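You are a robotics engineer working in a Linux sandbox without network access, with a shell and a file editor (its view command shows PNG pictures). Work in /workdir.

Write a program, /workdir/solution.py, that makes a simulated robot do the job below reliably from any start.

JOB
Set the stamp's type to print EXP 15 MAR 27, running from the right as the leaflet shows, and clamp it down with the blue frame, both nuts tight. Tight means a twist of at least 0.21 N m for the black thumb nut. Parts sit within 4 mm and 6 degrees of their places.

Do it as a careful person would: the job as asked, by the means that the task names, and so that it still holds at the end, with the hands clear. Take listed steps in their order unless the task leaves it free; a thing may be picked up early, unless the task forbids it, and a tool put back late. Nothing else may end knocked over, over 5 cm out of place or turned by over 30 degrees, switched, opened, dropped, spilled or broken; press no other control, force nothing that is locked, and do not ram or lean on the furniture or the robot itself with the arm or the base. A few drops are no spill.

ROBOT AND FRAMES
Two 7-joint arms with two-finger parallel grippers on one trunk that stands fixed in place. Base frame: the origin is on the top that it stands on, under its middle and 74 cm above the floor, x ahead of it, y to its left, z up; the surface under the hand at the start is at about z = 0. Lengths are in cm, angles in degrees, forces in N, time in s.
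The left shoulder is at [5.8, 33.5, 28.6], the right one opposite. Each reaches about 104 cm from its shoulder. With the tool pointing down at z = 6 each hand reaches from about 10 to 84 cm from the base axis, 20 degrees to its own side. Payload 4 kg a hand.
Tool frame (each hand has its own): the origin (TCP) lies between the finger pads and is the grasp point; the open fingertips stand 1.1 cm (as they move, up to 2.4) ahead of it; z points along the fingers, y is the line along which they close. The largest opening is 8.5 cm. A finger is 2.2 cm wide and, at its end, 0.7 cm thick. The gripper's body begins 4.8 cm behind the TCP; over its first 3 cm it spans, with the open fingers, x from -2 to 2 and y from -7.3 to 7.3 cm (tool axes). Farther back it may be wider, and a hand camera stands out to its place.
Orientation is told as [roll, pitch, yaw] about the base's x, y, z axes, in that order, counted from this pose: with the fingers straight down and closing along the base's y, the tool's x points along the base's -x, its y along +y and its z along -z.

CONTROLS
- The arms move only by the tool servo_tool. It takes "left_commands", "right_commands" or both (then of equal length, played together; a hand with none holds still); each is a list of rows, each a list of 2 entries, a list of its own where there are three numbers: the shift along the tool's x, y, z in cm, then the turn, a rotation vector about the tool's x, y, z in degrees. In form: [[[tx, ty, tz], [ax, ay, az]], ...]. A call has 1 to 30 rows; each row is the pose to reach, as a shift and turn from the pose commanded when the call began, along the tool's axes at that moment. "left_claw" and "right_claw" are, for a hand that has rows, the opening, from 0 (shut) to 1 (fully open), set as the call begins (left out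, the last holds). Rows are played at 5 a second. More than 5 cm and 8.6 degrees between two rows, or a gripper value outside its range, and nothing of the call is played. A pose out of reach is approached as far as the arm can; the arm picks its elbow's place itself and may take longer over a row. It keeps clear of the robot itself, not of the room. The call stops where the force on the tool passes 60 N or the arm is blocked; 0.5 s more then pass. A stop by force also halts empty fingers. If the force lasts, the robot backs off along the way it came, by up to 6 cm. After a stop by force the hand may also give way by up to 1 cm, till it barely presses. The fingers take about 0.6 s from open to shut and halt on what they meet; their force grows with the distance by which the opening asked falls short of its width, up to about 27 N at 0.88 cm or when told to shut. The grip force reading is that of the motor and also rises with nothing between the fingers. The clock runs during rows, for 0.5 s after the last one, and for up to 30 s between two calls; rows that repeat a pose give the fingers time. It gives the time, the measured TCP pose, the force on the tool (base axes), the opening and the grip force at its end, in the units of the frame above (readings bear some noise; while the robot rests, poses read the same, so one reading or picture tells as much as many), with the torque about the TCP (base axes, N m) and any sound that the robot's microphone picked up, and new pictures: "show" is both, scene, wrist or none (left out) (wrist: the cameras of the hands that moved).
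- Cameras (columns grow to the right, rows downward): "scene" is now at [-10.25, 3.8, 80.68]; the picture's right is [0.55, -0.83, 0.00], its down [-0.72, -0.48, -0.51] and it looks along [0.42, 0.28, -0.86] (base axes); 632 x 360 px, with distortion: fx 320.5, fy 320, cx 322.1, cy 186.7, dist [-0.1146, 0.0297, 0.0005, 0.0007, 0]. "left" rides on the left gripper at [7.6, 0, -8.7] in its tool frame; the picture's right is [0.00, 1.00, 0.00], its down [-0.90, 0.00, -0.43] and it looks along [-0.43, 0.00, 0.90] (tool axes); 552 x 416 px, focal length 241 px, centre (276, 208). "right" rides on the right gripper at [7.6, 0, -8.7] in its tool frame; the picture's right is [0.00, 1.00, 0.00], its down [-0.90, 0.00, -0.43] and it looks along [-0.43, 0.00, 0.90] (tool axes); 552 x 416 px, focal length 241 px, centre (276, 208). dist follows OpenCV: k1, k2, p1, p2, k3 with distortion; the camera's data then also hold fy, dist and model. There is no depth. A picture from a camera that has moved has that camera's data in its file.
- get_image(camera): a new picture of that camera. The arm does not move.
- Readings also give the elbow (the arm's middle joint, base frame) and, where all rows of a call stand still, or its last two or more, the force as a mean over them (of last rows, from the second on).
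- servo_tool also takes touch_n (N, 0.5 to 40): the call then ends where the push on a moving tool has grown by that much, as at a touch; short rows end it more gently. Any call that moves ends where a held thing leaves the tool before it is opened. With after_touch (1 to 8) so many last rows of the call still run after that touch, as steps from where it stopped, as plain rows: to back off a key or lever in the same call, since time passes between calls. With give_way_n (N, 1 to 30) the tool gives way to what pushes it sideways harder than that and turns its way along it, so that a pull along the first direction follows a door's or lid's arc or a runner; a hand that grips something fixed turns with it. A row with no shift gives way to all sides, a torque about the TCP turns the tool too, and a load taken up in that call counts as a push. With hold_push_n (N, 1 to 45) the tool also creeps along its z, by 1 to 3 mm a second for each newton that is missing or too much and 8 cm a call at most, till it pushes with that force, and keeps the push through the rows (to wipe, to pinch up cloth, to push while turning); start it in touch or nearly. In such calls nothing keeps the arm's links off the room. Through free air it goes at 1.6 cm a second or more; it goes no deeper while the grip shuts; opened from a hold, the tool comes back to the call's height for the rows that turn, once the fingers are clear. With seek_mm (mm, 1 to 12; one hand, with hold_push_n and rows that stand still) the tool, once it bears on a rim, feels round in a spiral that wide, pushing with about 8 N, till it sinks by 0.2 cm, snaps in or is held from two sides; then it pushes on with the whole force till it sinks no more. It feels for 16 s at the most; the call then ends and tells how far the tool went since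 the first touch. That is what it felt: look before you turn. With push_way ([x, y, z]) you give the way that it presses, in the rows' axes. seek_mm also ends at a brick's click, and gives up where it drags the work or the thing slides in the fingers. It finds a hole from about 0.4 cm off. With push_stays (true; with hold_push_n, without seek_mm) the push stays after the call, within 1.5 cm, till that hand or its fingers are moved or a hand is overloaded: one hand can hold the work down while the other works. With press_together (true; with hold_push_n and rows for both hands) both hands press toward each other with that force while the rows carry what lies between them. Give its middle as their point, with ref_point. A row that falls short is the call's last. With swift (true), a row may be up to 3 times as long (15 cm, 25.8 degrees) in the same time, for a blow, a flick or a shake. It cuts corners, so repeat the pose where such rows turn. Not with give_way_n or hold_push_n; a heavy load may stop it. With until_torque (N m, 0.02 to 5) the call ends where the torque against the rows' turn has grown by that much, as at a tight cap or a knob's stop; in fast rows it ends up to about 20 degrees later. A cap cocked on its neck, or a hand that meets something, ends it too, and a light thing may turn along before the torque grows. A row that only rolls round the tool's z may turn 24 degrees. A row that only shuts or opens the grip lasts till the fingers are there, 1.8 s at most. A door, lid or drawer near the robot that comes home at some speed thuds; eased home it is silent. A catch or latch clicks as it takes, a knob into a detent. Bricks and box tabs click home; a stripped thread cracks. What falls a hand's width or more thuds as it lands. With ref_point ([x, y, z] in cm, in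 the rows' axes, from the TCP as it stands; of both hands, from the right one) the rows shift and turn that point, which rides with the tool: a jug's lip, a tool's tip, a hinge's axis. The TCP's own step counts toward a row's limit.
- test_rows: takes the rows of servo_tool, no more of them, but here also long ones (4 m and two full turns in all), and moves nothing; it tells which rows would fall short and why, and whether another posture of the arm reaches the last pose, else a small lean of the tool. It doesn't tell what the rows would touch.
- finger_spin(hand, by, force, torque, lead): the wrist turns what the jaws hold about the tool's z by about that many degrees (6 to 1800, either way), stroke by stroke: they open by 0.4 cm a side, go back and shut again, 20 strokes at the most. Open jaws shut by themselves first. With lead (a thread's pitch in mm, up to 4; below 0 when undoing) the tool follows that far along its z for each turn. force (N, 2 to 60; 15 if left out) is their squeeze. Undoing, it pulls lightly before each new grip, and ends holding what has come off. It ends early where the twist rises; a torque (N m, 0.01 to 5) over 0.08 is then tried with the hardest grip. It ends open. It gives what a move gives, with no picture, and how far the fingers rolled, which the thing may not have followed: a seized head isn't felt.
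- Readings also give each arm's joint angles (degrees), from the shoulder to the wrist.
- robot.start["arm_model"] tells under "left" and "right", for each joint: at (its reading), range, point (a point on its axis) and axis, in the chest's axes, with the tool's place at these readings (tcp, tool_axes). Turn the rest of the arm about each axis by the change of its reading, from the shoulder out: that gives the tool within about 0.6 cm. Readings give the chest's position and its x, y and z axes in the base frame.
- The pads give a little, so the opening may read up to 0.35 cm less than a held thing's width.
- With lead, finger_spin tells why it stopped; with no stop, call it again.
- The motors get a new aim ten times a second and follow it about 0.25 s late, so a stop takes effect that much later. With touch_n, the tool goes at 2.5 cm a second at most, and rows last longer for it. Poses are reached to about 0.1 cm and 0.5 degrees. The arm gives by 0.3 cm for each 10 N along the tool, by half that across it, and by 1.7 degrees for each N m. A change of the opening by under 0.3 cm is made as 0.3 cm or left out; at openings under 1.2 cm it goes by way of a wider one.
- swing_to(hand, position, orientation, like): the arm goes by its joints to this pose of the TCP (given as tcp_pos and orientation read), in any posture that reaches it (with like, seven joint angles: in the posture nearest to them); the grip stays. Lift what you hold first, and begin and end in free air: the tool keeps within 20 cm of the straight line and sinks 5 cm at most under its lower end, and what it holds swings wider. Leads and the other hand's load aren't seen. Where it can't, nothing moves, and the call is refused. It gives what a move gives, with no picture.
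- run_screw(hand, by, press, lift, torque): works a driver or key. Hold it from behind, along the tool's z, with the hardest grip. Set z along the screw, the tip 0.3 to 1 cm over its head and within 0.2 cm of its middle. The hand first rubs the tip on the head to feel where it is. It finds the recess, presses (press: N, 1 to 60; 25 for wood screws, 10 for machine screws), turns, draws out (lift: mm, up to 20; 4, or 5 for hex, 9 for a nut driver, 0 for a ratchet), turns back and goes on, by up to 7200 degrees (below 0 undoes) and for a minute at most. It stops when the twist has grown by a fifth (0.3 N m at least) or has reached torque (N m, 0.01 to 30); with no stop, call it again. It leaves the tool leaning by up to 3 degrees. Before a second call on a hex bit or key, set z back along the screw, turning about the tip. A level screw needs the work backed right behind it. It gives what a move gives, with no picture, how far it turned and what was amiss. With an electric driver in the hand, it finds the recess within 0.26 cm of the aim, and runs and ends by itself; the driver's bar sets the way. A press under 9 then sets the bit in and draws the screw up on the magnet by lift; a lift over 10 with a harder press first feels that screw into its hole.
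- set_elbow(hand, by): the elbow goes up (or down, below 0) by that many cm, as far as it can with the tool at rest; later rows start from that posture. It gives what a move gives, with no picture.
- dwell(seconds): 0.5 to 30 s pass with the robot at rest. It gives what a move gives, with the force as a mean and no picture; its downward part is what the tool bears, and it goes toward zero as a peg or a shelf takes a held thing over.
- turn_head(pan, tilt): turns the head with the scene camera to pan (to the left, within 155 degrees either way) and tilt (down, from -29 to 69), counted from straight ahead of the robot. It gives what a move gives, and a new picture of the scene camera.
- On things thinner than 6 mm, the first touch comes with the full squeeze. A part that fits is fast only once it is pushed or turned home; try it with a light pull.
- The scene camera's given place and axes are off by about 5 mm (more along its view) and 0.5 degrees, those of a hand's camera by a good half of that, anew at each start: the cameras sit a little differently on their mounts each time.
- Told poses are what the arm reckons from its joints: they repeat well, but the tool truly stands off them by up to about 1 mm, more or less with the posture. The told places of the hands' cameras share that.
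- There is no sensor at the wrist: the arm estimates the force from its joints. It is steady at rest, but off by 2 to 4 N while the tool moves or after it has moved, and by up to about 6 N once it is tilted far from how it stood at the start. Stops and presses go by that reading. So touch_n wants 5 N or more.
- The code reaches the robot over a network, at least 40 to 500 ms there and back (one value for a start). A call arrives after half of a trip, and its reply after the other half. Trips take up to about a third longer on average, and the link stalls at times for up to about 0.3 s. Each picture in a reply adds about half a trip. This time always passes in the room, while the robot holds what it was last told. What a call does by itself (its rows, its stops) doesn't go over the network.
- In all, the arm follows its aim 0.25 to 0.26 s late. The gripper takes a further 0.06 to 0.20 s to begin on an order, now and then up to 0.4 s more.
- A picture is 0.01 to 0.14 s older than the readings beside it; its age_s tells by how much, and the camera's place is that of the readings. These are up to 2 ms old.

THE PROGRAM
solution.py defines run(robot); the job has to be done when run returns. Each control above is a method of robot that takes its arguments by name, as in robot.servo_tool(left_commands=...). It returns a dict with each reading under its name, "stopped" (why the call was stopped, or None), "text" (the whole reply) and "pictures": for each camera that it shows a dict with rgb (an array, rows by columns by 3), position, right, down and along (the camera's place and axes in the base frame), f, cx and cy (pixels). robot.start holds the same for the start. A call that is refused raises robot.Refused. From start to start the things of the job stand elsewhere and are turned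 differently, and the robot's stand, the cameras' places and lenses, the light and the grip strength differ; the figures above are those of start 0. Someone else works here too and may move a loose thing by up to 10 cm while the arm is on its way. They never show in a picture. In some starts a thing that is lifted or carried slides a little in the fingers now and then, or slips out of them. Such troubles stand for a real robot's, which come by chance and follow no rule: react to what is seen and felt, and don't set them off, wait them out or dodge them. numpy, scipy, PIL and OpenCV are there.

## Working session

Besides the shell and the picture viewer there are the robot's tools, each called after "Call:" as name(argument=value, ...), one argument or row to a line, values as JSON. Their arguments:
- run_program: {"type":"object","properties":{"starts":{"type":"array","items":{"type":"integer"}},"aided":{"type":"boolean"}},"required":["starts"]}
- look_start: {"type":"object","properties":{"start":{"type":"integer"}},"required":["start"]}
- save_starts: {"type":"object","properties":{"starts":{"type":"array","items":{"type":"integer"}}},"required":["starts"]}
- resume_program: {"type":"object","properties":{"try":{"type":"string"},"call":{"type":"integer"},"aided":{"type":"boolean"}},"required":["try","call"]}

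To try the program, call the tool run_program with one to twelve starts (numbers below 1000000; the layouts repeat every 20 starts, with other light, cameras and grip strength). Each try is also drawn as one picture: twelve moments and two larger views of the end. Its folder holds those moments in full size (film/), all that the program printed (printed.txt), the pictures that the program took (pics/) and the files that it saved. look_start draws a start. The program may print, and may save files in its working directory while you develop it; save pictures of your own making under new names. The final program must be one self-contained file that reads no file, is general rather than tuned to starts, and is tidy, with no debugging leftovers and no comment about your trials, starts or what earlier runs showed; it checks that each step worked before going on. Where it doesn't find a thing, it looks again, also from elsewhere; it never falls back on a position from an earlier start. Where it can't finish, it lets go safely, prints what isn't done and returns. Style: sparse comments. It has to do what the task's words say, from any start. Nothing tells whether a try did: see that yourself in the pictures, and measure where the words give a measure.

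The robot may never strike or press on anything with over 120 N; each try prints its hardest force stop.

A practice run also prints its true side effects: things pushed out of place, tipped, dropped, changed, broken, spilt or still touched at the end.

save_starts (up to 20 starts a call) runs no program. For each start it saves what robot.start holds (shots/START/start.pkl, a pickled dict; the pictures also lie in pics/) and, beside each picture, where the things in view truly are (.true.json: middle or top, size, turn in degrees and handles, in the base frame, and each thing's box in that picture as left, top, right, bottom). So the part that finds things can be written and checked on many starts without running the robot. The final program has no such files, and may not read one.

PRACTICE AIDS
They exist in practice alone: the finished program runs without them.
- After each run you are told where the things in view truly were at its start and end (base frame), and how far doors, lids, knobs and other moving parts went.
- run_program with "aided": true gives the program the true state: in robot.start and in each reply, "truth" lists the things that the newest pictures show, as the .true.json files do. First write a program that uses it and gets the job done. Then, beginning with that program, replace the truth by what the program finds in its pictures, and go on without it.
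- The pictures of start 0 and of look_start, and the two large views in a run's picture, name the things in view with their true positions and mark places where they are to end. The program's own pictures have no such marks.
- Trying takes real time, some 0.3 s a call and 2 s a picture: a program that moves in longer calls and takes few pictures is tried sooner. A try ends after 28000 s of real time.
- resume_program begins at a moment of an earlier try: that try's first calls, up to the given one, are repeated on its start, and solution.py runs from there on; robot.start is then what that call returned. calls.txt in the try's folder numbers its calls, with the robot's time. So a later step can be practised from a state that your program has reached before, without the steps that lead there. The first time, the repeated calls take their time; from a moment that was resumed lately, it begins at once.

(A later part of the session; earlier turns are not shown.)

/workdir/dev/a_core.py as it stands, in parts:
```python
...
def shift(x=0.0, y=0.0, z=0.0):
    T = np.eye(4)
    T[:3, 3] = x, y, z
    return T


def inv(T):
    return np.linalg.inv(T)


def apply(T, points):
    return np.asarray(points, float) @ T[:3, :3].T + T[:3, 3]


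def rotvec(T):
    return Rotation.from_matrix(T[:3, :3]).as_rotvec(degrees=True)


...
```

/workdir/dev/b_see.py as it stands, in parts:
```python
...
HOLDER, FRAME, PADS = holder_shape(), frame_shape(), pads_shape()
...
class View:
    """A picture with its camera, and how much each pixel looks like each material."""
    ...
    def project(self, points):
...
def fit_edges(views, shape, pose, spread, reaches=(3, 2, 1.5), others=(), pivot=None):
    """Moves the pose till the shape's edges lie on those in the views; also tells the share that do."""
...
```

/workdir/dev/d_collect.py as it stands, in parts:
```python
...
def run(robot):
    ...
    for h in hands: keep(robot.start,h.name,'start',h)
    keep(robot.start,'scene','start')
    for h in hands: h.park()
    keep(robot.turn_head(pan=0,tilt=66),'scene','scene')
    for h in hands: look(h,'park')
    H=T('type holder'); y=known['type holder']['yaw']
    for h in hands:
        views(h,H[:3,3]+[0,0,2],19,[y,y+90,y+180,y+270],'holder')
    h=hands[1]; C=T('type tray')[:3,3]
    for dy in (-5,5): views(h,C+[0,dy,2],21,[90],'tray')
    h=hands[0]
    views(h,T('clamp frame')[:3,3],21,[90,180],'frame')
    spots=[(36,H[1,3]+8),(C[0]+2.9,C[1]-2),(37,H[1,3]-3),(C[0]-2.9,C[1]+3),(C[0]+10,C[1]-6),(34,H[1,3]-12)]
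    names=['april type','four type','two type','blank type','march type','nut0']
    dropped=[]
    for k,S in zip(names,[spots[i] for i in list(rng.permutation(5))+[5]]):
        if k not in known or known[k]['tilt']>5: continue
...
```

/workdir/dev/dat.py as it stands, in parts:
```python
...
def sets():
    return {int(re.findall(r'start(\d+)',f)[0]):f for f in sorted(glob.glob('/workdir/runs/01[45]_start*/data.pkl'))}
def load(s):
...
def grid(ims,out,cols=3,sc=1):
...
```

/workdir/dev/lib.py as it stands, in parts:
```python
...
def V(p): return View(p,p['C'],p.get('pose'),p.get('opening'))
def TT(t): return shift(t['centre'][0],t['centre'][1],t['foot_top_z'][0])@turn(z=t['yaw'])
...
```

View /tmp/m.png

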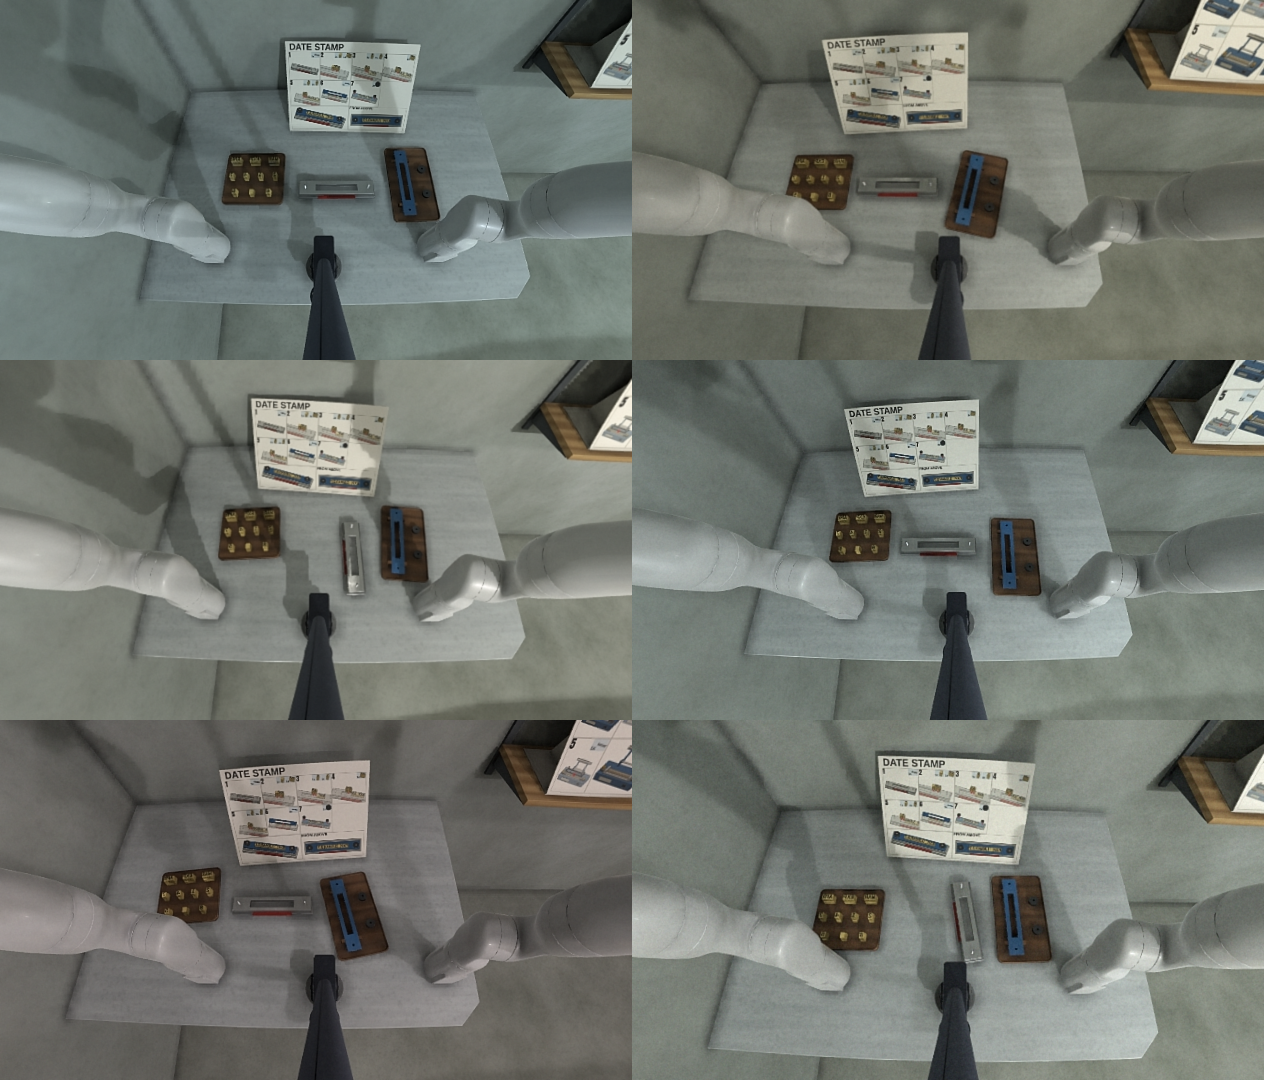

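View /tmp/m2.png

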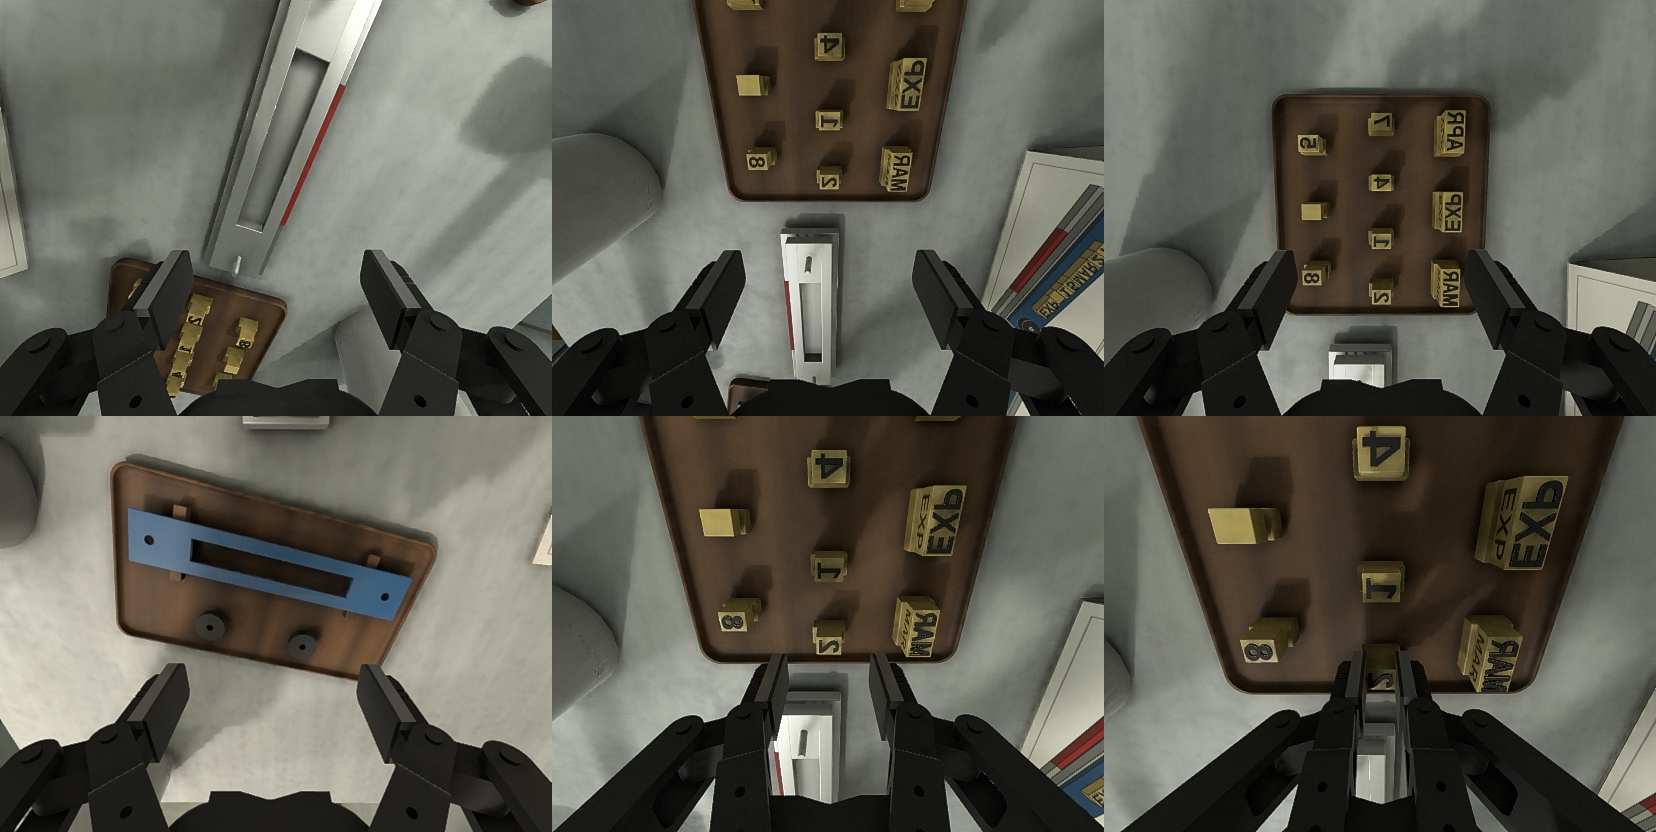

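```bash
cd /workdir/dev; cat > t3.py <<'E'
from lib import *
import pickle,time,itertools
def cal(p,M):
    v=View(p,M); best=(0,None)
    for dx,dy,dz in sorted(itertools.product((0,-.35,.35),repeat=3),key=lambda d:np.abs(d).sum()):
        G0=shift(dx,dy,dz)
        G,q=fit_edges([v],PADS,G0,(.3,)*6,(10,6,4,3,2,1.5),pivot=M[:3,3])
        if q>.6: 
            G,q=fit_edges([v],PADS,shift(*(apply(G,[0,0,0]))),(.3,)*6,(4,3,2,1.5,1.5),pivot=M[:3,3])
        if q>best[0]: best=(q,G,(dx,dy,dz))
        if q>.8: break
    return best
for s in range(20):
    st=pickle.load(open(f'../shots/{s}/start.pkl','rb'))
    for n in('left','right'):
        p=st['pictures'][n]
        C=np.eye(4); C[:3]=np.array([p['right'],p['down'],p['along'],p['position']]).T
        P=shift(*st[n+'_tcp_pos']); P[:3,:3]=Rotation.from_euler('xyz',st[n+'_orientation'],degrees=True).as_matrix()@np.diag([-1,1,-1])
        M=inv(P)@C; t=time.time(); q,G,d=cal(p,M)
        print(s,n[0],'%.2f'%q,G[:3,3].round(2),rotvec(G).round(2),d,'%.2fs'%(time.time()-t),M[:3,3].round(2),p['f'])
E
python t3.py
```

```text
0 l 0.86 [ 0.15  0.04 -0.39] [ 0.22  0.1  -0.23] (0, 0, 0) 0.05s [ 7.63  0.02 -8.64] 241.4
0 r 0.82 [-0.32  0.3   0.2 ] [ 0.03 -0.02  0.  ] (0, 0, 0) 0.05s [ 7.59  0.   -8.82] 241.4
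1 l 0.86 [0.28 0.01 0.66] [ 0.04 -0.06 -0.1 ] (0, 0, 0) 0.05s [ 7.81  0.01 -8.52] 241.4
1 r 0.85 [-0.35  0.17 -0.25] [ 0.12 -0.02 -0.  ] (0, 0, 0) 0.06s [ 7.61 -0.05 -8.81] 241.4
2 l 0.84 [ 0.08 -0.14  0.44] [ 0.01 -0.04 -0.02] (0, 0, 0) 0.06s [ 7.64  0.02 -8.67] 241.4
2 r 0.86 [-0.12 -0.01 -0.39] [-0.06 -0.01  0.06] (0, 0, 0) 0.05s [ 7.66  0.04 -8.79] 241.4
3 l 0.86 [ 0.13 -0.1   0.23] [-0.05 -0.08  0.1 ] (0, 0, 0) 0.06s [ 7.64 -0.02 -8.66] 241.4
3 r 0.84 [ 0.02 -0.07  0.3 ] [0.04 0.03 0.03] (0, 0, 0) 0.05s [ 7.68  0.01 -8.77] 241.4
4 l 0.83 [ 0.35 -0.04 -0.5 ] [ 0.04 -0.01  0.05] (0, 0, 0) 0.05s [ 7.64  0.02 -8.64] 241.4
4 r 0.85 [-0.09  0.15 -0.12] [ 0.02 -0.04 -0.02] (0, 0, 0) 0.05s [ 7.67  0.02 -8.81] 241.4
5 l 0.81 [ 0.42  0.11 -0.62] [ 0.16  0.02 -0.21] (0.35, 0, 0) 0.18s [ 7.65  0.01 -8.67] 241.4
5 r 0.87 [-0.16 -0.06  0.15] [-0.1   0.04  0.06] (0, 0, 0) 0.05s [ 7.65 -0.   -8.78] 241.4
6 l 0.82 [-0.31  0.11 -0.06] [0.02 0.02 0.02] (0, 0, 0) 0.04s [ 7.65 -0.03 -8.64] 241.4
6 r 0.82 [ 0.14 -0.18  0.12] [-0.02  0.09  0.08] (0, 0, 0) 0.05s [ 7.65 -0.04 -8.8 ] 241.4
7 l 0.88 [ 0.09  0.02 -0.68] [ 0.04 -0.03  0.14] (0, 0, 0) 0.05s [ 7.64  0.02 -8.67] 241.4
7 r 0.83 [ 0.47 -0.02 -0.24] [ 0.36 -0.06 -0.26] (0.35, 0, 0) 0.17s [ 7.68  0.01 -8.78] 241.4
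8 l 0.83 [-0.45 -0.14  0.29] [-0.32  0.    0.24] (0, -0.35, 0) 0.11s [ 7.59 -0.02 -8.65] 241.4
8 r 0.88 [ 0.22  0.15 -0.12] [ 0.14 -0.03 -0.16] (0, 0, 0) 0.05s [ 7.59 -0.01 -8.81] 241.4
9 l 0.80 [-0.13  0.03  0.17] [-0.1  -0.05  0.01] (-0.35, 0, 0.35) 0.72s [ 7.64  0.03 -8.66] 241.4
9 r 0.86 [ 0.04  0.17 -0.44] [-0.07 -0.08  0.02] (0, 0, 0) 0.06s [ 7.69  0.01 -8.79] 241.4
10 l 0.81 [-0.49  0.06  0.21] [-0.12  0.04 -0.04] (0, 0, 0) 0.07s [ 7.6   0.02 -8.64] 241.4
10 r 0.86 [-0.31  0.08  0.44] [ 0.15 -0.04 -0.13] (0, 0, 0) 0.05s [ 7.6   0.06 -8.8 ] 241.4
11 l 0.85 [ 0.37  0.07 -0.66] [ 0.1   0.04 -0.1 ] (0.35, 0, 0) 0.16s [ 7.64 -0.   -8.67] 241.4
11 r 0.85 [ 0.06 -0.51 -0.3 ] [ 0.13 -0.03 -0.15] (0, -0.35, 0) 0.11s [ 7.68  0.01 -8.78] 241.4
12 l 0.86 [-0.17 -0.19 -0.19] [ 0.05 -0.    0.01] (0, 0, 0) 0.06s [ 7.66 -0.01 -8.66] 241.4
12 r 0.85 [-0.27  0.46 -0.07] [-0.04 -0.03  0.02] (0, 0.35, 0) 0.12s [ 7.62 -0.04 -8.77] 241.4
13 l 0.86 [-0.03 -0.25  0.2 ] [0.07 0.02 0.1 ] (0, 0, 0) 0.04s [ 7.64  0.01 -8.66] 241.4
13 r 0.88 [ 0.08  0.04 -0.36] [ 0.15 -0.06 -0.08] (0, 0, 0) 0.05s [ 7.71  0.01 -8.81] 241.4
14 l 0.82 [-0.14  0.18  0.18] [ 0.12 -0.06 -0.06] (0, 0, 0) 0.04s [ 7.65  0.03 -8.65] 241.4
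14 r 0.81 [-0.26 -0.24  0.43] [-0.01 -0.03 -0.05] (0, 0, 0) 0.04s [ 7.63  0.01 -8.81] 241.4
15 l 0.84 [-0.27  0.11  0.18] [0.03 0.01 0.08] (0, 0, 0) 0.04s [ 7.63  0.02 -8.64] 241.4
15 r 0.87 [-0.32 -0.2  -0.24] [-0.02 -0.02  0.02] (0, 0, 0) 0.05s [ 7.59  0.   -8.8 ] 241.4
16 l 0.85 [-0.02 -0.19 -0.06] [-0.04 -0.05  0.02] (0, 0, 0) 0.04s [ 7.68  0.02 -8.63] 241.4
16 r 0.85 [ 0.   -0.    0.43] [-0.18 -0.01  0.13] (0, 0, 0) 0.04s [ 7.68  0.04 -8.81] 241.4
17 l 0.85 [ 0.2  -0.14  0.21] [-0.12  0.08  0.16] (0, 0, 0) 0.04s [ 7.64 -0.01 -8.66] 241.4
17 r 0.88 [ 0.04  0.13 -0.28] [-0.01  0.04 -0.09] (0, 0, 0) 0.05s [ 7.65 -0.04 -8.82] 241.4
18 l 0.87 [ 0.29 -0.4  -0.05] [-0.1  -0.02  0.15] (0, -0.35, 0) 0.10s [ 7.63  0.01 -8.67] 241.4
18 r 0.87 [-0.37 -0.12  0.02] [-0.1   0.04  0.11] (0, 0, 0) 0.04s [ 7.62 -0.01 -8.78] 241.4
19 l 0.88 [-0.11 -0.31 -0.31] [ 0.16  0.02 -0.08] (0, 0, 0) 0.04s [ 7.62  0.01 -8.67] 241.4
19 r 0.86 [ 0.3   0.19 -0.08] [-0.03  0.02  0.01] (0, 0, -0.35) 0.05s [ 7.66  0.04 -8.76] 241.4
```

```bash
cd /workdir/dev; cat > t4.py <<'E'
from lib import *
ims=[]
for s in (20,24,27,35):
    D=load(s)
    p=[p for p in D if p['tag']=='tray'][-1]; v=V(p)
    c=v.project(TT(p['truth']['type tray'])[:3,3]).astype(int)
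    sl=np.s_[max(0,c[1]-110):c[1]+110,max(0,c[0]-120):c[0]+120]
    k=cv2.getStructuringElement(cv2.MORPH_ELLIPSE,(9,9))
    ims+=[255*(v.rgb[sl]/255)**.7,255*np.dstack([v.brass,v.brass,v.black])[sl],255*cv2.morphologyEx(v.brass,cv2.MORPH_CLOSE,k)[sl]]
grid(ims,'/tmp/m.png',6,1.2)
ims=[]
for s in sets():
    D=load(s)
    for k in sorted({p['tag'] for p in D if p['tag'].startswith('drop')}):
        p=[p for p in D if p['tag']==k][0]; v=V(p); t=p['truth'][k[5:]]
        c=v.project(np.array(t['centre'])).astype(int)
        im=np.pad(255*(v.rgb/255)**.7,((60,60),(60,60),(0,0)))[c[1]:c[1]+120,c[0]:c[0]+120].copy()
        im=cv2.resize(im,None,fx=1.6,fy=1.6); cv2.putText(im,'%d %s %d'%(s,k[5:10],t['tilt']),(2,12),0,.45,(255,255,0))
        ims.append(im)
grid(ims,'/tmp/m2.png',8)
E
python t4.py; grep -h "finge" ../runs/01[12]*/log.txt | cut -c1-420 | head -12
```

```text
#24 307s finge l [23.69, -4.47, 5.55] [-0.1, 0.3, 84.8] F[-0.5, -0.4, -0.8] o0.56 J[48, 38, -25, 111, 26, 36, 6] E[24, 14, 62] by=1800 torque=0.3 the grip shut on nothing ['fingers rolled: 230.0', 'strokes: 2']
#26 368s finge l [23.78, -4.3, 5.75] [0.2, -0.6, -105.7] F[-0.7, 0.4, -0.9] o1.29 J[25, 55, -64, 111, 62, 57, 166] E[37, 19, 53] by=1800 torque=0.3  ['fingers rolled: 910.0', 'strokes: 6']
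#28 438s finge l [23.71, -4.15, 5.98] [0.0, -0.8, -106.3] F[-0.5, 0.0, -1.3] o1.29 J[25, 55, -65, 111, 61, 57, 167] E[37, 20, 53] by=1800 torque=0.3  ['fingers rolled: 900.0', 'strokes: 6']
#30 508s finge l [23.65, -4.21, 6.22] [-0.3, -0.7, -96.4] F[-1.3, 0.7, -0.7] o1.29 J[25, 54, -64, 111, 60, 56, 158] E[37, 19, 54] by=1800 torque=0.3  ['fingers rolled: 890.0', 'strokes: 6']
#32 577s finge l [23.63, -4.29, 6.4] [-0.5, -0.9, -97.0] F[-1.2, 0.6, -1.1] o1.29 J[25, 54, -64, 111, 60, 56, 159] E[37, 20, 54] by=1800 torque=0.3  ['fingers rolled: 900.0', 'strokes: 6']
#3 304s finge l [25.03, 15.76, 5.52] [0.0, -0.5, 129.8] F[1.9, 2.0, 0.2] o4.20 J[33, 26, -12, 140, 18, 17, -11] E[21, 24, 67] by=1800 torque=0.15  ['fingers rolled: 953.0', 'strokes: 7']
#5 370s finge l [25.03, 15.78, 5.52] [0.1, 0.3, -91.7] F[1.0, 0.5, 0.9] o4.05 J[-4, 48, -70, 139, 70, 48, 152] E[37, 36, 57] by=1800 torque=0.15  ['fingers rolled: 796.0', 'strokes: 7']
#7 421s finge l [25.03, 15.77, 5.52] [0.1, -0.1, 66.1] F[0.4, 0.9, 0.8] o4.11 J[18, 29, -31, 139, 43, 21, 27] E[25, 27, 66] by=1800 torque=0.15 the twist at the wrist rose to the torque asked for ['fingers rolled: 383.0', 'strokes: 5']
#9 433s finge l [25.01, 15.78, 5.52] [0.1, -0.1, 65.4] F[1.5, 0.1, 1.7] o3.93 J[18, 29, -31, 140, 43, 21, 27] E[25, 27, 66] by=90 torque=0.15 the twist at the wrist rose to the torque asked for ['fingers rolled: 2.0', 'strokes: 2']
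#11 445s finge l [25.0, 15.79, 5.52] [0.1, -0.1, 52.0] F[-0.2, 0.5, 0.0] o3.88 J[16, 30, -34, 139, 47, 22, 37] E[26, 28, 65] by=90 torque=0.2 the twist at the wrist rose to the torque asked for ['fingers rolled: 1.0', 'strokes: 2']
#13 457s finge l [24.98, 15.81, 5.52] [0.0, -0.1, 42.2] F[-0.1, 0.3, 1.7] o3.88 J[14, 30, -37, 140, 50, 23, 43] E[26, 28, 65] by=90 torque=0.3 the twist at the wrist rose to the torque asked for ['fingers rolled: 1.0', 'strokes: 2']
#15 468s finge l [24.93, 15.82, 5.51] [0.0, -0.1, 38.6] F[1.3, -0.8, 2.5] o3.88 J[14, 30, -38, 140, 51, 24, 46] E[26, 29, 65] by=90 torque=0.3 the twist at the wrist rose to the torque asked for ['fingers rolled: 1.0', 'strokes: 2']
```

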